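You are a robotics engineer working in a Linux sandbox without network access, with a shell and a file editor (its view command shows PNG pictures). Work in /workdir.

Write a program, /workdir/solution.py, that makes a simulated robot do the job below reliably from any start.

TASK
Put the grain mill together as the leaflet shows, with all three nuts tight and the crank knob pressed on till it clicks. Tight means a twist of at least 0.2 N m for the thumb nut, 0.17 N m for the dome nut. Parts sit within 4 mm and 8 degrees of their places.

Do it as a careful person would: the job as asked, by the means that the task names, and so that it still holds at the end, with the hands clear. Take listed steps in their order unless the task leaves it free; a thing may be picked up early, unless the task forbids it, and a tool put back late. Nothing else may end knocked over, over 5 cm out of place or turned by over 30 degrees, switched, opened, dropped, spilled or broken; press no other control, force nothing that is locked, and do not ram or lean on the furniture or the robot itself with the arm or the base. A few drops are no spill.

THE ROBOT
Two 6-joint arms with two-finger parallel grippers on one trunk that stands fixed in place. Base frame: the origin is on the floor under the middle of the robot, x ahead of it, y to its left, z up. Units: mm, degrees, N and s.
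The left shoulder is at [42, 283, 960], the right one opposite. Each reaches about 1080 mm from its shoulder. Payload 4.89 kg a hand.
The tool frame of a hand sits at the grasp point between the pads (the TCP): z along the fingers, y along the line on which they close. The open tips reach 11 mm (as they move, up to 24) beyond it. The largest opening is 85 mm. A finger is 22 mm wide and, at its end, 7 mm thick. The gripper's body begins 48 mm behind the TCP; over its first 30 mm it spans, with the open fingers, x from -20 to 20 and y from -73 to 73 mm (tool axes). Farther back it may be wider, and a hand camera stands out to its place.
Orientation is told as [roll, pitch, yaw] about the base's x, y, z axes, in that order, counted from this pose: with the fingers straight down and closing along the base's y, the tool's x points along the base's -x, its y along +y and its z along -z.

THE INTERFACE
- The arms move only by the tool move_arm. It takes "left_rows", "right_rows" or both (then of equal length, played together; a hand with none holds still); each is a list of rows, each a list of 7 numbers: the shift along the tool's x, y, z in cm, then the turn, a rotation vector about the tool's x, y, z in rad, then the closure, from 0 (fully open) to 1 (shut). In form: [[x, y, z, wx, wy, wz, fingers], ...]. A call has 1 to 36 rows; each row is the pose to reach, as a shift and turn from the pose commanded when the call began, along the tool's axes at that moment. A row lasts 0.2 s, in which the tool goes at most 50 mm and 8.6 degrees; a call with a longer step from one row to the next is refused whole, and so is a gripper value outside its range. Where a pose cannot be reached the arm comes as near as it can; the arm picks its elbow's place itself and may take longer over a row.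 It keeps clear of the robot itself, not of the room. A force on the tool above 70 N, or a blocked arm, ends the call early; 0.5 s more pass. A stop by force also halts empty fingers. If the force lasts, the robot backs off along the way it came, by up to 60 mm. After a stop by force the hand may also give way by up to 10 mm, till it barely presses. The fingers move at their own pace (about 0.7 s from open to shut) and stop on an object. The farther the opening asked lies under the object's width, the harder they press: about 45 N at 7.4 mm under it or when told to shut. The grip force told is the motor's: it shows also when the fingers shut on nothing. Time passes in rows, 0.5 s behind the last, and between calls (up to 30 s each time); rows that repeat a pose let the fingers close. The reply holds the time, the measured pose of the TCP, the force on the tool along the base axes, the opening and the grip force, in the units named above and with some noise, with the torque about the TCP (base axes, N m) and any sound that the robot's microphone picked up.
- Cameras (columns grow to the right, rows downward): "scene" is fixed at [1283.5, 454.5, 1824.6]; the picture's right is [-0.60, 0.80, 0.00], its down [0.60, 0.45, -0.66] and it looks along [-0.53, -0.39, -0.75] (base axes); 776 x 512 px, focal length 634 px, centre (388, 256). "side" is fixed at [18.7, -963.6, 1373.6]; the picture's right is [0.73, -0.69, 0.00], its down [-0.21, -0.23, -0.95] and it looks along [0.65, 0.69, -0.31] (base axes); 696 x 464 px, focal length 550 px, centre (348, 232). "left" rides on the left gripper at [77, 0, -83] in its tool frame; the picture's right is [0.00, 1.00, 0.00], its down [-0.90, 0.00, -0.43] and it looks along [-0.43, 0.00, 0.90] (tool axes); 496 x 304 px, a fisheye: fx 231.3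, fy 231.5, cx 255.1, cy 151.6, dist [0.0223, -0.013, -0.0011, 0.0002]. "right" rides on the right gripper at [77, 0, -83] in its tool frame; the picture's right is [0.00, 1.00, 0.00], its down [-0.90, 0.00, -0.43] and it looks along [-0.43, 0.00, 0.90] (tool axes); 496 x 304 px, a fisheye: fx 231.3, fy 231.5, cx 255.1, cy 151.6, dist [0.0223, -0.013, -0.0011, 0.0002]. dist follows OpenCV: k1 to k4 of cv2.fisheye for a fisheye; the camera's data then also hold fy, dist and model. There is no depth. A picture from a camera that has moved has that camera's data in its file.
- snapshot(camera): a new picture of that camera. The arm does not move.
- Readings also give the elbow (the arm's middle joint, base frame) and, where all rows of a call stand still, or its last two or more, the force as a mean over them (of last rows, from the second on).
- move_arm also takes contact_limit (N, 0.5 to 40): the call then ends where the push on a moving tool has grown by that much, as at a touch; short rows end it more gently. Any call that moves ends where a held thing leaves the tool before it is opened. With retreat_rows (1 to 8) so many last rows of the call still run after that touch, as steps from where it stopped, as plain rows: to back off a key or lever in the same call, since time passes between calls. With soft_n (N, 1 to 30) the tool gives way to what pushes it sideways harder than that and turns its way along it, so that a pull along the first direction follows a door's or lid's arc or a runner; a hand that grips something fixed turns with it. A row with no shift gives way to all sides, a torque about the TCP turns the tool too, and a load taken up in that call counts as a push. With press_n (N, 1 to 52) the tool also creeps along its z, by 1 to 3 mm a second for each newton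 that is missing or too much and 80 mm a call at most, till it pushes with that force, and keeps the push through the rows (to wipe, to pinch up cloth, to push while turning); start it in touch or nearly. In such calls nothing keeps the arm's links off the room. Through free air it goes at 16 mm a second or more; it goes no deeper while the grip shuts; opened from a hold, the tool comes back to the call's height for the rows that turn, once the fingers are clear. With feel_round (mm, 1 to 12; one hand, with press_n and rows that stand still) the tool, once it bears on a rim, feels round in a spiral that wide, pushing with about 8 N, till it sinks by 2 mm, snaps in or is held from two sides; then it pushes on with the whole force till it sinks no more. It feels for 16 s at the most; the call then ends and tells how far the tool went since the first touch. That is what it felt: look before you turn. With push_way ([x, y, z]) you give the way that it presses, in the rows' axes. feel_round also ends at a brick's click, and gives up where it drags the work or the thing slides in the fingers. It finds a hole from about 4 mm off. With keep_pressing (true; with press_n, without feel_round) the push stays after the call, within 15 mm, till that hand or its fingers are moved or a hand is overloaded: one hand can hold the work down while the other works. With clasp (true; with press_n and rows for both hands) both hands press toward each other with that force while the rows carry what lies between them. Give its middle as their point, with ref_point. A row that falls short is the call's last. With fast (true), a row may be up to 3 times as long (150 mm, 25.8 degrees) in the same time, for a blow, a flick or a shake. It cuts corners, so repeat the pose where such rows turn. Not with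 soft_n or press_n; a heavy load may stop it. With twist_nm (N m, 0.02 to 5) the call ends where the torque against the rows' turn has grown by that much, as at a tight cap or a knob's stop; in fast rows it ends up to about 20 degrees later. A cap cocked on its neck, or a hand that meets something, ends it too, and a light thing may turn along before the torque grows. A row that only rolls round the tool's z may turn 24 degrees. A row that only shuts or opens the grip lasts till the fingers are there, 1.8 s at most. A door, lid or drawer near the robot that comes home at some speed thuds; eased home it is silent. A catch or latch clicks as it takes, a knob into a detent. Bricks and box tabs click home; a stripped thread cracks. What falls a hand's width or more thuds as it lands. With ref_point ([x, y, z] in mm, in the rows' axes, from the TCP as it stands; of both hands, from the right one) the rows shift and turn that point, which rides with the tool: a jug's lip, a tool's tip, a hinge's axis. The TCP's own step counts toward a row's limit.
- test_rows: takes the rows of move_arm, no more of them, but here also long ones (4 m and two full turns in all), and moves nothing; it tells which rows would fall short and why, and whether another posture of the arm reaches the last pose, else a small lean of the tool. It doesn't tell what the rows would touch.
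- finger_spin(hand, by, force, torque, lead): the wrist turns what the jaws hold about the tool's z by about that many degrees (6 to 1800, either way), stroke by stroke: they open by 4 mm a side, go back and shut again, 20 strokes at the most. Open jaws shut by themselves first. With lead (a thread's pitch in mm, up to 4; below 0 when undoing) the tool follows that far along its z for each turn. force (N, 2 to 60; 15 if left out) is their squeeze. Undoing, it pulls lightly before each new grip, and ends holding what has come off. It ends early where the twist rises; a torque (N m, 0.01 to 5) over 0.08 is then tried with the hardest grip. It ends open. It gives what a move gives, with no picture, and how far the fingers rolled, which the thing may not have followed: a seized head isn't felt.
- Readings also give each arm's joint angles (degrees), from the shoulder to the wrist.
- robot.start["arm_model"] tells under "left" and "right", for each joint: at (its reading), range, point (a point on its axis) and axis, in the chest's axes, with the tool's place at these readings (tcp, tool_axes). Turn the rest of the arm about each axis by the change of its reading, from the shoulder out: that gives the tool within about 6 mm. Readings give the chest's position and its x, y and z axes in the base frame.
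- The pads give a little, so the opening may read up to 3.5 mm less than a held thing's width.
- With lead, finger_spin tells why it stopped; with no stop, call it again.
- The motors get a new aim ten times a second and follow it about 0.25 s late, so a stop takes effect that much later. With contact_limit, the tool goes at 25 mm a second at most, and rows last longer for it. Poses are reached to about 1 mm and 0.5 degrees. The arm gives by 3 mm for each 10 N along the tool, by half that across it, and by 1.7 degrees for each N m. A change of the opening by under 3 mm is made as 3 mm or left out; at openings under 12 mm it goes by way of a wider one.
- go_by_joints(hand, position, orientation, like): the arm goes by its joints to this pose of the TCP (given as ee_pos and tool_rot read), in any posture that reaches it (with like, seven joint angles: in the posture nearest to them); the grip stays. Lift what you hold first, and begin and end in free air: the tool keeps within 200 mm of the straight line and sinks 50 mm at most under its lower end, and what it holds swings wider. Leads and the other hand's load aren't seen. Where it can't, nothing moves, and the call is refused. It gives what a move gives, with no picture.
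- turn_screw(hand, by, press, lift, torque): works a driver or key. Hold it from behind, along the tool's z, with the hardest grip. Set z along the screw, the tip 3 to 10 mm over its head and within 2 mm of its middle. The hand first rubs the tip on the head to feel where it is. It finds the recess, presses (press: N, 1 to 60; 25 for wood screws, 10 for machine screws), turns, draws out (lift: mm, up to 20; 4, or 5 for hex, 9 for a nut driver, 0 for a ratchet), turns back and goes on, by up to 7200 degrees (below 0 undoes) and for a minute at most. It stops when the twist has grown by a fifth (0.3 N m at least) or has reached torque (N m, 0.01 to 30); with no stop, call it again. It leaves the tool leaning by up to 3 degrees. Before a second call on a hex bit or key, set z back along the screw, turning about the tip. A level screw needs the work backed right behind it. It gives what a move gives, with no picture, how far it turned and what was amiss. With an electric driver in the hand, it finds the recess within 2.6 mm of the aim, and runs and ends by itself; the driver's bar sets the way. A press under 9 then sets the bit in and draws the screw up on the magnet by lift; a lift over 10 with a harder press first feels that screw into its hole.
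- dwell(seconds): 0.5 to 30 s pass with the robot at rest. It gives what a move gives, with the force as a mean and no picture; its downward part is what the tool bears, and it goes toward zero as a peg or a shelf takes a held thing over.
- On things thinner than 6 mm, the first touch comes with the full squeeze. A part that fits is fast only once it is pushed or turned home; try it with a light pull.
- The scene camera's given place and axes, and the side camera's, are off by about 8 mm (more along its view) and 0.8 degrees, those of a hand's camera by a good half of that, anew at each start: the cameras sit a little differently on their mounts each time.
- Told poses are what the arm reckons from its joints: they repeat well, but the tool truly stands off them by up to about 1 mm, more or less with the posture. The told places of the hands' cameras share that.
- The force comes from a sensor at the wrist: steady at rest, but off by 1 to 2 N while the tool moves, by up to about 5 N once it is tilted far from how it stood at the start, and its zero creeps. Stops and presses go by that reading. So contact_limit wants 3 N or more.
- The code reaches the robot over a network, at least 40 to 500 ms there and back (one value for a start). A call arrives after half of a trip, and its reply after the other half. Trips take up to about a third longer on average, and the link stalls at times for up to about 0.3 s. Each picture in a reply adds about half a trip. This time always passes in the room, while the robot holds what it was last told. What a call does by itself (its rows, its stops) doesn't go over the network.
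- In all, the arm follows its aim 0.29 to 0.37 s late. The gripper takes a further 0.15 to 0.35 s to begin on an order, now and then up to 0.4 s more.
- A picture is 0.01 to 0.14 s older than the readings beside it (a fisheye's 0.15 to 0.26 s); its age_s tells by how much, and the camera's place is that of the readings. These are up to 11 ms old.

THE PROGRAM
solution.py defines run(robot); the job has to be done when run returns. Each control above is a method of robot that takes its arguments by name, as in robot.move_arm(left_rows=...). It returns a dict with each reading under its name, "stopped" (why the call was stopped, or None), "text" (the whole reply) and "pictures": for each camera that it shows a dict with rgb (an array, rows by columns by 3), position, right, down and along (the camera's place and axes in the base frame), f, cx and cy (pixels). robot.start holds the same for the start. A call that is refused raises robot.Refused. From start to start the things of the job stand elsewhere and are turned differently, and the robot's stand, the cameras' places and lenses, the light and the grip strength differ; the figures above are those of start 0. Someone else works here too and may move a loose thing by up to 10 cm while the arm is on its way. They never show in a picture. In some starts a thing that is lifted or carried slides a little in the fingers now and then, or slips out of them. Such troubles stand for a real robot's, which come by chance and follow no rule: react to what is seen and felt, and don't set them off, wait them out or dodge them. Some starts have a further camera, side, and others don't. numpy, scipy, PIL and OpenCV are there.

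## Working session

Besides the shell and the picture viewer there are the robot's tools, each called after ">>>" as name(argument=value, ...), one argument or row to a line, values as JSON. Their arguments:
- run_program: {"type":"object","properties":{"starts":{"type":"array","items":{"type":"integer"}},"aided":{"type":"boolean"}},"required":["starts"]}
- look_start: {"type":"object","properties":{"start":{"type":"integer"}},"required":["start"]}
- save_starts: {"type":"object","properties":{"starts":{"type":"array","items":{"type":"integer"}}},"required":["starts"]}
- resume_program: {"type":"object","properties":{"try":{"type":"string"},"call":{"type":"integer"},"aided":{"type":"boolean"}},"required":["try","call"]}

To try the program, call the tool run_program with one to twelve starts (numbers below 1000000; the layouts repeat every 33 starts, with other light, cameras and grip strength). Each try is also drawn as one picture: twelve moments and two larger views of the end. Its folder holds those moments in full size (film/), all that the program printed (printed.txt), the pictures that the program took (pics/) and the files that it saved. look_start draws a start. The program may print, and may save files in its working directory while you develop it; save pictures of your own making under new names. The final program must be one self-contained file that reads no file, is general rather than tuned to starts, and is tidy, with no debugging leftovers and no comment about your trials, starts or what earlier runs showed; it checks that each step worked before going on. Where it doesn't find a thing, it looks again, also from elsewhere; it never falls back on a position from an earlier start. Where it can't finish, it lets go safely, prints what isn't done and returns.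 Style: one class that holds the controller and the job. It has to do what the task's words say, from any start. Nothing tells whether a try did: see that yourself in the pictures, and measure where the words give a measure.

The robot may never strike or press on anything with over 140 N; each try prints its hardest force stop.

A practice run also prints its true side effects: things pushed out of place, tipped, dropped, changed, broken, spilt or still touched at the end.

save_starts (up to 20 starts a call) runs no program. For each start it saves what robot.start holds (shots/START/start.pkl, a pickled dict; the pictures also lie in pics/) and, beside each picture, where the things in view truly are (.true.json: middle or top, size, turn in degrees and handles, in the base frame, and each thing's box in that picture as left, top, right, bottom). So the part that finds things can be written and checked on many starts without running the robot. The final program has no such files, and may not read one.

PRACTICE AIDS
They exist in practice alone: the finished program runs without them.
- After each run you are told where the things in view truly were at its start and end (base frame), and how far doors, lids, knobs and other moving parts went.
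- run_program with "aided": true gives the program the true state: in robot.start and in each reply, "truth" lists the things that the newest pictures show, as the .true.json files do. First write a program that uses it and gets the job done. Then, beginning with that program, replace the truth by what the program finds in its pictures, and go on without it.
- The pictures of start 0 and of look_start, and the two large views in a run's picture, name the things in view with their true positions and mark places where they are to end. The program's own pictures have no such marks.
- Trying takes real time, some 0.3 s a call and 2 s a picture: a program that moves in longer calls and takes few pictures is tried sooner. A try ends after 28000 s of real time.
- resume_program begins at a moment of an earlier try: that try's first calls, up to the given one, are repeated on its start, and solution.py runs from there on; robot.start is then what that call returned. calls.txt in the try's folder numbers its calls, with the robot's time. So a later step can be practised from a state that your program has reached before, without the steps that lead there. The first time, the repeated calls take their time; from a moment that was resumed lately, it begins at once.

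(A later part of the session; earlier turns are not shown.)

>>> run_program(
  starts=[0,2],
  aided=true,
)

```text
start 0: the program ran to its end; ended at 30 s after 12 calls; force stops 0; side effects: none; picture: runs/023_start0/film.png
truly, at the start (base frame, mm): mill body middle [737.0, -29.0, 1013.0], turned 1.0 degrees; bed stone middle [659.0, 486.0, 933.0], turned 51.0 degrees; mill spring middle [843.0, -343.0, 933.0], turned 118.0 degrees; runner stone middle [657.0, 344.0, 934.0], turned -176.0 degrees; mill spindle middle [810.0, 255.0, 1011.0], turned -90.0 degrees; feed cone middle [825.0, -290.0, 934.0], turned -90.0 degrees; stone casing middle [792.0, 355.0, 948.0], turned -90.0 degrees; grain hopper middle [792.0, 485.0, 951.0], turned -90.0 degrees; mill bridge middle [750.0, -163.0, 938.0], turned 0.0 degrees; bronze bushing middle [736.0, -334.0, 932.0], turned 94.0 degrees; nylon collar middle [762.0, -261.0, 933.0], turned 162.0 degrees; mill crank middle [740.0, -220.0, 948.0], turned 0.0 degrees; flour tray middle [751.0, 150.0, 946.0], turned -90.0 degrees; thumb nut middle [655.0, -266.0, 930.0], turned 89.0 degrees; thumb nut middle [673.0, -333.0, 930.0], turned 11.0 degrees; dome nut middle [775.0, -340.0, 933.0], turned -90.0 degrees
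truly, at the end (base frame, mm): mill body middle [705.0, -32.0, 1013.0], turned -88.0 degrees; bed stone middle [659.0, 486.0, 933.0], turned 51.0 degrees; mill spring middle [843.0, -343.0, 933.0], turned 118.0 degrees; runner stone middle [657.0, 344.0, 934.0], turned -176.0 degrees; mill spindle middle [810.0, 255.0, 1011.0], turned -90.0 degrees; feed cone middle [825.0, -290.0, 934.0], turned -90.0 degrees; stone casing middle [792.0, 355.0, 948.0], turned -90.0 degrees; grain hopper middle [792.0, 485.0, 951.0], turned -90.0 degrees; mill bridge middle [750.0, -163.0, 938.0], turned 0.0 degrees; bronze bushing middle [736.0, -334.0, 932.0], turned 94.0 degrees; nylon collar middle [762.0, -261.0, 933.0], turned 162.0 degrees; mill crank middle [740.0, -220.0, 948.0], turned 0.0 degrees; flour tray middle [751.0, 150.0, 946.0], turned -90.0 degrees; thumb nut middle [655.0, -266.0, 930.0], turned 89.0 degrees; thumb nut middle [673.0, -333.0, 930.0], turned 11.0 degrees; dome nut middle [775.0, -340.0, 933.0], turned -90.0 degrees
left 69.0
right 64.0
None [np.float64(0.4), np.float64(1.2)]
grip q7 -41.0 z 181.7 F [1.7, 1.7, -0.7] Mz 0.05 op 8.0 45.1  
grip q7 -48.7 z 182.1 F [-4.1, -0.5, 3.1] Mz -0.06 op 8.0 44.8  
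up q7 -40.7 z 216.5 F [1.0, 0.3, -4.9] Mz -0.01 op 8.0 44.7  
up q7 -48.4 z 216.9 F [-3.0, -1.8, -1.8] Mz 0.03 op 8.0 45.1  
  truth body ([1.0, 0.0, 133.0], [34.0, 232.0], 1.0, 0)
None
  truth body ([-32.0, -3.0, 133.0], [34.0, 232.0], -88.0, 0)
down q7 -46.7 z 182.4 F [-0.3, 0.9, -3.9] Mz 0.0 op 8.0 45.3 STOP 17 (left hand): 
down q7 -54.0 z 182.6 F [-2.1, -2.7, 0.0] Mz -0.08 op 8.0 44.8 STOP 17 (left hand): 
[705. -32. 915.] -88.0

start 2: the program ran to its end; ended at 48 s after 23 calls; force stops 0; side effects: none; picture: runs/023_start2/film.png
truly, at the start (base frame, mm): mill body middle [677.0, 61.0, 1013.0], turned 86.0 degrees; bed stone middle [572.0, 586.0, 933.0], turned 44.0 degrees; mill spring middle [773.0, -144.0, 927.0], turned -91.0 degrees; runner stone middle [749.0, 236.0, 934.0], turned -103.0 degrees; mill spindle middle [736.0, 363.0, 1011.0], turned -90.0 degrees; feed cone middle [725.0, -190.0, 934.0], turned -90.0 degrees; stone casing middle [639.0, 415.0, 948.0], turned -81.0 degrees; grain hopper middle [716.0, 593.0, 951.0], turned -90.0 degrees; mill bridge middle [650.0, -63.0, 938.0], turned 0.0 degrees; bronze bushing middle [675.0, -231.0, 932.0], turned -137.0 degrees; nylon collar middle [625.0, -240.0, 933.0], turned -90.0 degrees; mill crank middle [640.0, -120.0, 948.0], turned 0.0 degrees; flour tray middle [619.0, 255.0, 946.0], turned 12.0 degrees; thumb nut middle [540.0, -168.0, 924.0], turned 48.0 degrees; thumb nut middle [575.0, -242.0, 930.0], turned -90.0 degrees; dome nut middle [748.0, -247.0, 933.0], turned -59.0 degrees
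truly, at the end (base frame, mm): mill body middle [620.0, 70.0, 1013.0], turned -88.0 degrees; bed stone middle [572.0, 586.0, 933.0], turned 44.0 degrees; mill spring middle [773.0, -144.0, 927.0], turned -91.0 degrees; runner stone middle [749.0, 236.0, 934.0], turned -103.0 degrees; mill spindle middle [736.0, 363.0, 1011.0], turned -90.0 degrees; feed cone middle [725.0, -190.0, 934.0], turned -90.0 degrees; stone casing middle [639.0, 415.0, 948.0], turned -81.0 degrees; grain hopper middle [716.0, 593.0, 951.0], turned -90.0 degrees; mill bridge middle [650.0, -63.0, 938.0], turned 0.0 degrees; bronze bushing middle [675.0, -231.0, 932.0], turned -137.0 degrees; nylon collar middle [625.0, -240.0, 933.0], turned -90.0 degrees; mill crank middle [640.0, -120.0, 948.0], turned 0.0 degrees; flour tray middle [619.0, 255.0, 946.0], turned 12.0 degrees; thumb nut middle [540.0, -168.0, 924.0], turned 48.0 degrees; thumb nut middle [575.0, -242.0, 930.0], turned -90.0 degrees; dome nut middle [748.0, -247.0, 933.0], turned -59.0 degrees
left 62.0
right 72.0
None [np.float64(0.8), np.float64(1.0)]
grip q7 -56.7 z 181.6 F [0.6, 0.1, 0.8] Mz 0.06 op 7.9 27.2  
grip q7 -44.0 z 182.1 F [0.8, -0.2, 0.2] Mz 0.05 op 7.9 28.0  
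up q7 -57.3 z 215.7 F [0.2, 0.4, -4.4] Mz 0.07 op 7.9 27.5  
up q7 -44.1 z 216.5 F [-0.4, -0.5, -4.9] Mz -0.04 op 7.9 27.5  
  truth body ([0.0, 0.0, 133.0], [34.0, 231.0], 86.0, 0)
None
  truth body ([-1.0, 0.0, 132.0], [33.0, 231.0], -2.0, 0)
down q7 -50.3 z 182.2 F [0.3, 0.1, -4.0] Mz 0.03 op 7.9 27.5 STOP 17 (left hand): 
down q7 -35.7 z 182.8 F [-0.8, -0.2, -3.9] Mz -0.1 op 7.9 27.3 STOP 17 (left hand): 
[676.  61. 915.] -2.0
left 62.0
right 73.0
None [np.float64(0.6), np.float64(0.8)]
grip q7 -49.0 z 181.5 F [1.9, 0.5, 0.4] Mz 0.1 op 7.9 28.0  
grip q7 -40.1 z 182.5 F [-2.2, 1.9, -0.2] Mz -0.04 op 7.9 27.6  
up q7 -49.0 z 216.4 F [2.4, -0.5, -5.1] Mz 0.05 op 7.9 27.5  
up q7 -40.1 z 216.3 F [-2.1, 0.6, -3.8] Mz 0.0 op 7.9 27.1  
  truth body ([0.0, 0.0, 133.0], [34.0, 232.0], -2.0, 1)
None
  truth body ([-56.0, 8.0, 133.0], [33.0, 233.0], -88.0, 1)
down q7 -57.4 z 184.0 F [-0.1, -0.4, -5.2] Mz 0.02 op 7.7 28.1 STOP 16 (left hand): 
down q7 -42.0 z 183.0 F [0.0, 1.1, 0.0] Mz 0.0 op 7.9 27.5 STOP 16 (left hand): 
[620.  70. 915.] -88.0
```

```bash
cd /workdir; ls; wc -l src/*; cat mk.sh
```

```text
base.py
cal006.pkl
cal007.pkl
calib.py
cam.py
cams0.pkl
ds.py
exp1.py
exp2.py
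exp3.py
exp4.py
mk.sh
mont.py
pics
runs
shots
solution.py
src
start0
t.py
tab.py
tr.py
truth0.pkl
v.png
vw.py
  183 src/a_geom.py
   91 src/b_parts.py
  236 src/e_motion.py
  124 src/x_dev.py
   33 src/y_exp.py
   20 src/y_servo.py
  687 total
#!/bin/bash
cd /workdir/src && cat a_geom.py b_parts.py $(ls c_*.py d_*.py 2>/dev/null) e_motion.py $(ls f_*.py g_*.py h_*.py 2>/dev/null) x_dev.py ${1:-y_exp.py} > ../solution.py && cd .. && python3 -c "import solution"
```

```bash
cd /workdir; cat src/a_geom.py src/b_parts.py
```

```text
"""Assembles the hand grain mill with two arms, seeing through the hand cameras."""
from types import SimpleNamespace as Record

import cv2
import numpy as np
from scipy.spatial.transform import Rotation

# Units: mm, N, degrees. A pose is a pair (position, rotation matrix).
COUNTER = 915.0
MAT = COUNTER + 8
SIDE = {"left": 1, "right": -1}
OTHER = {"left": "right", "right": "left"}
UP = np.array([0.0, 0.0, 1.0])
DOWN = np.diag([-1.0, 1.0, -1.0])
FULL_OPENING = 85.3
ARM_SPAN = 812.0


# ---------------------------------------------------------------- geometry

def vec(*values):
    return np.array(values, float)


def unit(v):
    return v / np.maximum(np.linalg.norm(v, axis=-1, keepdims=True), 1e-9)


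def turn(vector):
    """Rotation matrices of rotation vectors given in degrees."""
    vector = np.asarray(vector, float)
    flat = Rotation.from_rotvec(vector.reshape(-1, 3), degrees=True).as_matrix()
    return flat.reshape(vector.shape + (3,))


def turn_of(matrix):
    return Rotation.from_matrix(matrix).as_rotvec(degrees=True)


def rot_y(angle):
    return turn(np.multiply.outer(angle, [0, 1, 0]))


def rot_z(angle):
    return turn(np.multiply.outer(angle, UP))


def wrap(angle, period=360):
    return (angle + period / 2) % period - period / 2


def apply(matrix, v):
    return np.einsum("...ij,...j->...i", matrix, v)


def compose(a, b):
    return a[0] + apply(a[1], b[0]), a[1] @ b[1]


def inverse(pose):
    back = np.swapaxes(pose[1], -1, -2)
    return -apply(back, pose[0]), back


def raised(pose, height):
    return pose[0] + np.multiply.outer(height, UP), pose[1]


def carried(pose, points):
    """Points of a frame in the frame's parent; both may be stacks."""
    return pose[0][..., None, :] + points @ np.swapaxes(pose[1], -1, -2)


def slant(matrix):
    """Angle between a frame's z and the vertical, upward."""
    return np.degrees(np.arccos(np.clip(matrix[..., 2, 2], -1, 1)))


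def split_turn(matrix):
    """Splits a rotation into a yaw, followed by a tilt (a level rotation vector)."""
    tilt = unit(np.cross(UP, matrix[:, 2])) * slant(matrix)
    rest = turn(-tilt) @ matrix
    return np.degrees(np.arctan2(rest[1, 0], rest[0, 0])), tilt


def yaw_of(matrix):
    return split_turn(matrix)[0]


def circle(radius, height, count):
    angle = np.arange(count) * 2 * np.pi / count
    return np.column_stack([radius * np.cos(angle), radius * np.sin(angle), np.full(count, float(height))])


# ---------------------------------------------------------------- the arms

def arm_posture(hand, pose):
    """Inverse kinematics: how far the arm is stretched, its wrist's angles and joints' places."""
    side, (position, matrix) = SIDE[hand], pose
    shoulder = vec(60, 420 * side, 960)
    along = matrix[..., 2]
    wrist = position - 242 * along
    x, y = np.moveaxis((wrist - shoulder)[..., :2], -1, 0)
    heading = np.arctan2(y, x) + side * np.arcsin(np.minimum(133.3 / np.hypot(x, y), 1))
    normal = np.stack([-np.sin(heading), np.cos(heading), 0 * heading], -1)
    link = unit(np.cross(along, normal))
    inner = wrist - 100 * link
    forearm = inner + 133.3 * side * normal
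    roll = np.arctan2(-side * (link * matrix[..., 1]).sum(-1), -(link * matrix[..., 0]).sum(-1))
    return Record(span=np.linalg.norm(forearm - shoulder, axis=-1), roll=np.degrees(roll),
                  skew=np.degrees(np.arcsin(np.clip((along * normal).sum(-1), -1, 1))),
                  pitch=np.degrees(np.arcsin(link[..., 2])),
                  joints=np.stack([wrist, inner, forearm], -2))


def reach_margin(hand, pose):
    """Room, in about mm, between a tool pose and the arm's limits; below zero it is out of reach."""
    arm = arm_posture(hand, pose)
    return np.min([ARM_SPAN - arm.span, arm.span - 330, 2 * (170 - abs(arm.roll)),
                   2 * (66 - abs(arm.skew)), 2 * (arm.pitch + 55)], axis=0)


def tip_reach(opening):
    """How far the fingertips stand beyond the TCP."""
    return np.sqrt(57.15 ** 2 - (opening / 2 - 5.6) ** 2) - 32.5


def gripper_balls(opening):
    """The gripper as balls (x, y, z, radius) in the tool frame; the first twelve are the fingertips."""
    half, tip = opening / 2, tip_reach(opening)
    swing = 0.585 - np.arcsin((half - 5.6) / 57.15)
    corner = vec(30.6 + 32 * np.cos(swing), -83.4 + 32 * np.sin(swing))
    side = [(x, half + 3.5, tip - z, 3.5) for x in (-8, 0, 8) for z in (3.2, 9)]
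    tips = len(side)
    side += [(x, half + 5.3, tip - z, 5.3) for x in (-6, 6) for z in (16, 24, 32)]
    side += [(x, half + 14, tip - 42, 8) for x in (-6, 6)]
    side += [(x, y, z, 6) for x in (-13.5, 13.5) for y, z in np.linspace((12.7, -77), (half + 7, tip - 44), 6)]
    side += [(x, y, z, 9) for x in (-5, 5) for y, z in np.linspace((half + 24, tip - 52), corner, 4)]
    side += [(x, y, -54, 6) for x in (-14, 14) for y in (6, 18)]
    side += [(0, y, -z, 20) for y in (8, 22) for z in (68, 85, 100)]
    side = np.array(side, float)
    mirror = side * [1, -1, 1, 1]
    body = [(0, 0, -z, 43) for z in (128, 155, 185, 215)]
    body += [(-40, 0, -97, 21), (-40, 0, -112, 21), (83, 0, -100, 27), (55, 0, -118, 15)]
    return np.vstack([side[:tips], mirror[:tips], side[tips:], mirror[tips:], body])


def hand_balls(hand, pose, balls):
    """Centres and radii of the tool's balls and the wrist's housings at these tool poses."""
    centres = np.concatenate([carried(pose, balls[:, :3]), arm_posture(hand, pose).joints], -2)
    return centres, np.append(balls[:, 3], [58, 58, 58])


# ---------------------------------------------------------------- obstacles

def block(centre, top, half=(0, 0), yaw=0, radius=0, hollow=0):
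    """An upright prism that is solid below its top: a box, a disc or a ring."""
    ring, wall = ((radius + hollow) / 2, (radius - hollow) / 2) if hollow else (0, radius)
    return [centre[0], centre[1], np.radians(yaw), half[0], half[1], ring, wall, top]


def block_offsets(blocks, centres):
    """For each point and block, the level distance to the block and the height over its top."""
    x, y, yaw, half_x, half_y, ring, wall, top = np.asarray(blocks, np.float32).T
    centres = centres.astype(np.float32)
    dx, dy = centres[..., :1] - x, centres[..., 1:2] - y
    u = np.maximum(abs(dx * np.cos(yaw) + dy * np.sin(yaw)) - half_x, 0)
    v = np.maximum(abs(dy * np.cos(yaw) - dx * np.sin(yaw)) - half_y, 0)
    return abs(np.sqrt(u * u + v * v) - ring) - wall, centres[..., 2:] - top


def gaps(blocks, centres, radii):
    """Each ball's distance to the nearest block."""
    aside, above = block_offsets(blocks, centres)
    outside = np.sqrt(np.maximum(aside, 0) ** 2 + np.maximum(above, 0) ** 2)
    return (outside + np.minimum(np.maximum(aside, above), 0)).min(-1) - radii


def lift_needed(blocks, centres, radii):
    """How far a set of balls must rise (or may sink) to clear all blocks."""
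    aside, above = block_offsets(blocks, centres)
    room = radii[:, None] ** 2 - np.maximum(aside, 0) ** 2
    return np.where(room > 0, np.sqrt(np.maximum(room, 0)) - above, -1e4).max((-2, -1))


# ---------------------------------------------------------------- the parts
# A part's frame has its origin under its middle, z up as it sits in the mill.

def grip_at(point, width, lean=0.0, yaw=0.0, cost=0.0, depth=11.0):
    """A grip whose pads hold this point of the part, depth mm behind their tips."""
    matrix = rot_z(yaw) @ rot_y(lean) @ DOWN
    return Record(pose=(vec(*point) - matrix[:, 2] * (tip_reach(width) - depth), matrix), lean=lean, cost=cost)


def side_grips(width, floors, leans, walls=(0,), shifts=(0,), yaws=(0,)):
    """Grips across a part, or on its wall, with the pads' lowest corner at one of the floors."""
    grips = []
    for rank, floor in enumerate(floors):
        for lean in leans:
            angle = np.radians(lean)
            height = floor + 11 * (np.cos(angle) + abs(np.sin(angle)))
            grips += [grip_at(rot_z(yaw) @ vec(shift * np.sign(lean), wall, height), width, lean, yaw,
                              abs(lean) / 15 + 2 * rank + shift / 2)
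                      for wall in walls for shift in shifts for yaw in yaws if lean or not shift]
    return grips


def round_kind(radius, height, width, grips, hollow=0, play=14, spins=np.arange(0.0, 360, 15)):
    size = min(radius / 2, 6)
    rings = [circle(radius - size, z, int(radius / size * 3)) for z in (size, height - size)]
    balls = np.column_stack([np.vstack(rings), np.full(2 * len(rings[0]), size * 1.2)])
    return Record(width=width, play=play, grips=grips, spins=spins, balls=balls, height=height,
                  solids=[Record(centre=vec(0, 0, height / 2), half=vec(0, 0, height / 2), radius=radius, hollow=hollow)])


def box(low, high, radius=0):
    low, high = vec(*low), vec(*high)
    return Record(centre=(low + high) / 2, half=(high - low) / 2, radius=radius, hollow=0)


def boxy_kind(solids, width, grips, spins, play=14):
    balls = []
    for solid in solids:
        axes = [np.linspace(-half, half, int(half / 10) + 2) if half else [0] for half in solid.half]
        points = np.stack(np.meshgrid(*axes), -1).reshape(-1, 3)
        balls += [(*(solid.centre + point), solid.radius + 1) for point in points]
    return Record(width=width, play=play, grips=grips, spins=vec(*spins), balls=np.array(balls), solids=solids,
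                  height=max(solid.centre[2] + solid.half[2] for solid in solids))


def part_blocks(kind, pose):
    blocks = []
    for solid in kind.solids:
        centre, axis = carried(pose, solid.centre[None])[0], pose[1][:, 2]
        top = centre[2] + abs(pose[1][2]) @ solid.half + solid.radius * np.linalg.norm(axis[:2])
        along = pose[1][:, 0] if solid.half[0] else axis
        yaw = np.degrees(np.arctan2(along[1], along[0]))
        half = abs(rot_z(-yaw) @ pose[1])[:2] @ solid.half
        if solid.radius and abs(axis[2]) < 0.5:
            blocks.append(block(centre, top, half + vec(abs(axis[2]), 1) * solid.radius, yaw))
        else:
            blocks.append(block(centre, top, half, yaw, solid.radius, solid.hollow))
    return blocks


POST = 62.0
LEANS = (0, -15, 15, -25, 30, 45, 60)
KINDS = {
    "body": boxy_kind([box((-75, -75, 0), (75, 75, 74))] + [box((x, 0, 74), (x, 0, 197), 4) for x in (-POST, POST)],
                      8, [], [0]),
    "bed stone": round_kind(35, 20, 70, side_grips(70, [4], LEANS), play=15),
    "spring": round_kind(12, 20, 24, side_grips(24, [11], LEANS)),
    "runner stone": round_kind(35, 22, 70, side_grips(70, [4], LEANS), play=15),
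    "spindle": boxy_kind([box((0, 0, 0), (0, 0, 177), 5.5)], 10, side_grips(10, [128], (0, -30, 30, -45, 45, 60)),
                         (0, 90, 180, 270), play=24),
    "feed cone": round_kind(15, 22, 30, side_grips(30, [2], (-20, -25, -30, 30, 45, 60))),
    "casing": round_kind(50, 50, 10, side_grips(10, [41], (-45, -30, 30, 45, 60), walls=(-45, 45)), 40, play=16),
    "hopper": round_kind(54, 57, 2, side_grips(2, [48], (-45, -30, -20, 20, 30, 45), walls=(-53, 53)), 50, play=14),
    "bridge": boxy_kind([box((-75, -13, 0), (75, 13, 10))], 26,
                        [grip_at((x, 0, 12.5), 26, lean, yaw, abs(lean) / 15) for x in (-31, 31)
                         for lean in (0, -15, 15) for yaw in (0, 180)], (0, 180)),
    "thumb nut": round_kind(13, 15, 26, side_grips(26, [4], [0])),
    "bushing": round_kind(12, 19, 24, side_grips(24, [11], LEANS)),
    "collar": round_kind(10, 20, 20, side_grips(20, [4], LEANS)),
    "crank": boxy_kind([box((-56, -11, 0), (56, 11, 10)), box((45, 0, 10), (45, 0, 30), 4)], 22,
                       [grip_at((x, 0, 11), 22, lean, yaw, abs(lean) / 15) for x in (-20,)
                        for lean in (0, -15, 15) for yaw in (0, 180)], (0,)),
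    "dome nut": round_kind(12, 21, 24, side_grips(24, [3], [0])),
    "knob": round_kind(15, 47, 30, side_grips(30, [22], LEANS)),
    "tray": boxy_kind([box((-48, -46.5, 0), (48, 76.5, 42)), box((-56, -56.5, 0), (56, -46.5, 46))], 5,
                      [grip_at((x, -3, 22), 5, 0, yaw) for x in (-45.6, 45.6) for yaw in (90, -90)], (0,), play=20),
}
PART_KINDS = {name: name for name in KINDS if name != "thumb nut"}
PART_KINDS.update({"first thumb nut": "thumb nut", "second thumb nut": "thumb nut"})
```

```bash
cd /workdir; cat src/e_motion.py
```

```text
class Trouble(Exception):
    """A step did not work out."""


PARKED = {hand: (vec(430, 430 * side, 1180), DOWN) for hand, side in SIDE.items()}


class MillJob:
    """Controls the arms and works through the leaflet."""

    def __init__(self, robot):
        self.robot = robot
        self.state = robot.start
        self.closure = {hand: float(np.clip(1 - self.opening(hand) / FULL_OPENING, 0, 1)) for hand in SIDE}
        self.aim = {hand: self.pose(hand) for hand in SIDE}
        self.aim_age = {hand: 1 for hand in SIDE}
        self.held = {hand: None for hand in SIDE}
        self.parts = {name: Record(name=name, kind=KINDS[kind], pose=None, fitted=False)
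                      for name, kind in PART_KINDS.items()}
        self.fixtures = []

    # ------------------------------------------------------------ readings and moves

    def command(self, control, **arguments):
        self.state = getattr(self.robot, control)(**arguments)
        return self.state["stopped"]

    def pose(self, hand):
        angles = self.state[hand + "_tool_rot"]
        return vec(*self.state[hand + "_ee_pos"]), Rotation.from_euler("xyz", angles, degrees=True).as_matrix() @ DOWN

    def opening(self, hand):
        return self.state[hand + "_opening"]

    def force(self, hand):
        return vec(*self.state[hand + "_force"])

    def track_aim(self, hand, aim=None):
        """Keeps the pose that a hand is told to hold, from which its next rows count.

        The joints stick a little, so the readings scatter round that pose and are averaged into it."""
        position, matrix = self.pose(hand)
        if aim is None or self.miss(hand, aim) > 3:
            self.aim[hand], self.aim_age[hand] = (position, matrix), 1
            return False
        self.aim_age[hand] = min(self.aim_age[hand] + 1, 5)
        gain = 1 / self.aim_age[hand]
        self.aim[hand] = aim[0] + gain * (position - aim[0]), aim[1] @ turn(gain * turn_of(aim[1].T @ matrix))
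        return True

    def play(self, paths, **options):
        """Sends each hand along its stack of poses, a row for each; tells why it was stopped."""
        done, total = 0, len(next(iter(paths.values()))[0])
        while done < total:
            rows = {}
            for hand, (positions, matrices) in paths.items():
                shift, matrix = compose(inverse(self.aim[hand]), (positions[done:done + 36], matrices[done:done + 36]))
                rows[hand] = np.column_stack([shift / 10, np.radians(turn_of(matrix)),
                                              np.full(len(shift), self.closure[hand])])
            if any(np.linalg.norm(row[0, :3]) > 4.95 or np.linalg.norm(row[0, 3:6]) > 0.149 for row in rows.values()):
                return "fell short"
            wide = np.max([np.linalg.norm(row[:, 3:6], axis=1) for row in rows.values()], axis=0) > 2.9
            count = int(wide.argmax()) if wide.any() else len(wide)
            stopped = self.command("move_arm", **{hand + "_rows": row[:count].tolist() for hand, row in rows.items()},
                                   **options)
            done += count
            for hand, (positions, matrices) in paths.items():
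                last = done - 1
                if stopped:
                    last = np.linalg.norm(positions - self.pose(hand)[0], axis=1).argmin()
                    way = unit(positions[-1] - self.aim[hand][0])
                    self.track_aim(hand, (positions[last] + way * (way @ (self.pose(hand)[0] - positions[last])),
                                          matrices[last]))
                else:
                    self.track_aim(hand, (positions[last], matrices[last]))
            if stopped:
                return stopped
        return None

    @staticmethod
    def paced(ways, rest):
        """Turns ways (positions, matrices, mm per row) into rows that start and end gently."""
        clocks = {}
        for hand, (positions, matrices, pace) in ways.items():
            angles = np.linalg.norm(turn_of(np.swapaxes(matrices[:-1], 1, 2) @ matrices[1:]), axis=1)
            costs = np.maximum(np.linalg.norm(np.diff(positions, axis=0), axis=1) / pace, angles / 7.5)
            clocks[hand] = np.append(0, np.cumsum(costs + 1e-6))
        longest = max(clock[-1] for clock in clocks.values())
        if longest < 1:
            speeds = [1] + [0] * rest
        else:
            speeds = [0.5] + [1] * int(np.ceil(longest - 1.2)) + [0.5, 0.2] + [0] * rest
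        share = np.cumsum(speeds) / np.sum(speeds)
        paths = {}
        for hand, (positions, matrices, _) in ways.items():
            place = np.interp(share * clocks[hand][-1], clocks[hand], np.arange(len(positions)))
            index = np.minimum(place.astype(int), len(positions) - 2)
            part = (place - index)[:, None]
            step = turn_of(np.swapaxes(matrices[index], 1, 2) @ matrices[index + 1])
            paths[hand] = (positions[index] + part * (positions[index + 1] - positions[index]),
                           matrices[index] @ turn(part * step))
        return paths

    def glide(self, goals, pace=25.0, rest=1, **options):
        """Moves the hands on straight lines, at pace mm per row."""
        ways = {hand: (np.array([self.aim[hand][0], goal[0]]), np.array([self.aim[hand][1], goal[1]]), pace)
                for hand, goal in goals.items()}
        return self.play(self.paced(ways, rest), **options)

    def shift(self, hand, by, pace=25.0, **options):
        position, matrix = self.aim[hand]
        return self.glide({hand: (position + by, matrix)}, pace, **options)

    def miss(self, hand, goal):
        position, matrix = self.pose(hand)
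        return np.linalg.norm(position - goal[0]) + np.linalg.norm(turn_of(matrix.T @ goal[1]))

    def settle(self, hand, goal):
        """Takes out what a long move leaves between a hand and its goal."""
        if self.miss(hand, goal) > 1.4:
            self.glide({hand: goal}, 10)

    def set_jaws(self, hand, opening):
        self.closure[hand] = float(np.clip(1 - opening / FULL_OPENING, 0, 1))
        self.command("move_arm", **{hand + "_rows": [[0] * 6 + [self.closure[hand]]] * 2})

    # ------------------------------------------------------------ free travel

    def blocks(self, without=()):
        """Everything that stands in the hands' way."""
        held = [hold.part.name for hold in self.held.values() if hold]
        blocks = [block((700, 0), COUNTER, half=(2000, 2000), radius=1)] + list(self.fixtures)
        for part in self.parts.values():
            if part.pose is not None and part.name not in held and part.name not in without:
                blocks += part_blocks(part.kind, part.pose)
        return np.array(blocks)

    def tool_balls(self, hand):
        """The gripper as it is now, and what it holds."""
        hold = self.held[hand]
        balls = gripper_balls(np.clip(self.opening(hand), 0, FULL_OPENING))
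        if hold:
            return np.vstack([balls, np.column_stack([carried(hold.pose, hold.part.kind.balls[:, :3]),
                                                      hold.part.kind.balls[:, 3]])])
        return np.vstack([balls, gripper_balls(FULL_OPENING * (1 - self.closure[hand]))])

    def route(self, hand, goal):
        """A way to the goal over everything between, upright at both ends; None if out of reach."""
        start = self.aim[hand]
        (yaw, tilt), (end_yaw, end_tilt) = split_turn(start[1] @ DOWN), split_turn(goal[1] @ DOWN)
        blocks, balls = self.blocks(), self.tool_balls(hand)
        length = np.linalg.norm((goal[0] - start[0])[:2])
        for spin in sorted(wrap(end_yaw - yaw) + vec(0, 360, -360), key=abs):
            effort = length + 2 * abs(spin) + 2 * np.linalg.norm(end_tilt - tilt)
            share = np.linspace(0, 1, int(effort / 10) + 2)
            matrices = turn(tilt + np.outer(share, end_tilt - tilt)) @ rot_z(yaw + share * spin) @ DOWN
            positions = start[0] + np.outer(share, goal[0] - start[0])
            roll = arm_posture(hand, (positions, matrices)).roll
            if abs(np.diff(roll)).max() > 90:
                continue
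            centres, radii = hand_balls(hand, (positions, matrices), balls)
            for margin in (28, 18, 10, 5):
                heights = positions[:, 2] + np.maximum(lift_needed(blocks, centres, radii + margin), 0)
                heights = (heights - effort * abs(share[:, None] - share)).max(1)
                heights = np.minimum(np.maximum.accumulate(heights), np.maximum.accumulate(heights[::-1])[::-1])
                way = np.column_stack([positions[:, :2], heights])
                if reach_margin(hand, (way, matrices)).min() > -3:
                    pace = np.concatenate([[22], np.full(len(share) - 1, 42 if margin > 15 else 20), [22]])
                    return np.vstack([start[0], way, goal[0]]), np.concatenate([[start[1]], matrices, [goal[1]]]), pace
        return None

    def travel(self, goals, rest=1):
        """Brings the hands to their goals through free air."""
        for _ in range(3):
            ways = {hand: self.route(hand, goal) for hand, goal in goals.items()}
            if any(way is None for way in ways.values()):
                raise Trouble("no free way to a pose")
            stopped = self.play(self.paced(ways, rest))
            if stopped and stopped != "fell short":
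                raise Trouble("stopped on the way: " + stopped)
            if all(self.miss(hand, goal) < 9 for hand, goal in goals.items()):
                return
        raise Trouble("a pose was not reached")

    def park(self, hand):
        if self.miss(hand, PARKED[hand]) > 30:
            self.travel({hand: PARKED[hand]}, rest=0)

    # ------------------------------------------------------------ planning grips

    def room(self, hand, poses, openings, blocks):
        """Least distance between the gripper and the blocks; the tips may come 4 mm nearer."""
        balls = [gripper_balls(opening) for opening in openings]
        for ball in balls:
            ball[:12, 3] -= 4
        centres, radii = hand_balls(hand, poses, np.vstack(balls))
        blocks = blocks[block_offsets(blocks, poses[0].mean(0))[0] < 330]
        return np.concatenate([gaps(blocks, centres[k:k + 64], radii).min(-1) for k in range(0, len(centres), 64)])

    def rate(self, hand, poses, openings, blocks, rise):
        """Scores tool poses by the room round the gripper and the reach up to rise over them."""
        reach = np.minimum(reach_margin(hand, poses), reach_margin(hand, raised(poses, rise)))
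        score = np.full(len(reach), -np.inf)
        fine = reach > 0
        if fine.any():
            room = self.room(hand, (poses[0][fine], poses[1][fine]), openings, blocks)
            score[fine] = np.where(room > 2, -60 / np.clip(room, 1, 12) - 120 / np.minimum(reach[fine] + 10, 60), -np.inf)
        return score

    def plan_grip(self, part, seats, hands=tuple(SIDE), rise=30):
        """The best hand and grip to take a part from where it lies to one of the seats."""
        kind, best = part.kind, None
        blocks = self.blocks(without=[part.name])
        openings = (kind.width, kind.width + kind.play)
        spins = (np.zeros((len(kind.spins), 3)), rot_z(kind.spins))
        goals = [compose(seat, spins) for seat in seats]
        goals = np.concatenate([goal[0] for goal in goals]), np.concatenate([goal[1] for goal in goals])
        starts = compose(part.pose, spins)
        for hand in hands:
            for grip in sorted(kind.grips, key=lambda grip: grip.cost):
                if best and best.score > -grip.cost - 14:
                    break
                takes, puts = compose(starts, grip.pose), compose(goals, grip.pose)
                put = self.rate(hand, puts, openings, blocks, rise)
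                if put.max() == -np.inf:
                    continue
                take = self.rate(hand, takes, openings, blocks, 60) - (slant(takes[1] @ DOWN) / 40) ** 2
                roll = arm_posture(hand, takes).roll[:, None], arm_posture(hand, puts).roll
                score = take[:, None] + put - grip.cost - (abs(roll[0] - roll[1]) + abs(roll[0]) / 2) / 120
                i, j = np.unravel_index(score.argmax(), score.shape)
                if score[i, j] > (best.score if best else -np.inf):
                    best = Record(score=score[i, j], hand=hand, grip=grip, take=(takes[0][i], takes[1][i]),
                                  start=(starts[0][i], starts[1][i]), goal=(goals[0][j], goals[1][j]))
        return best
```

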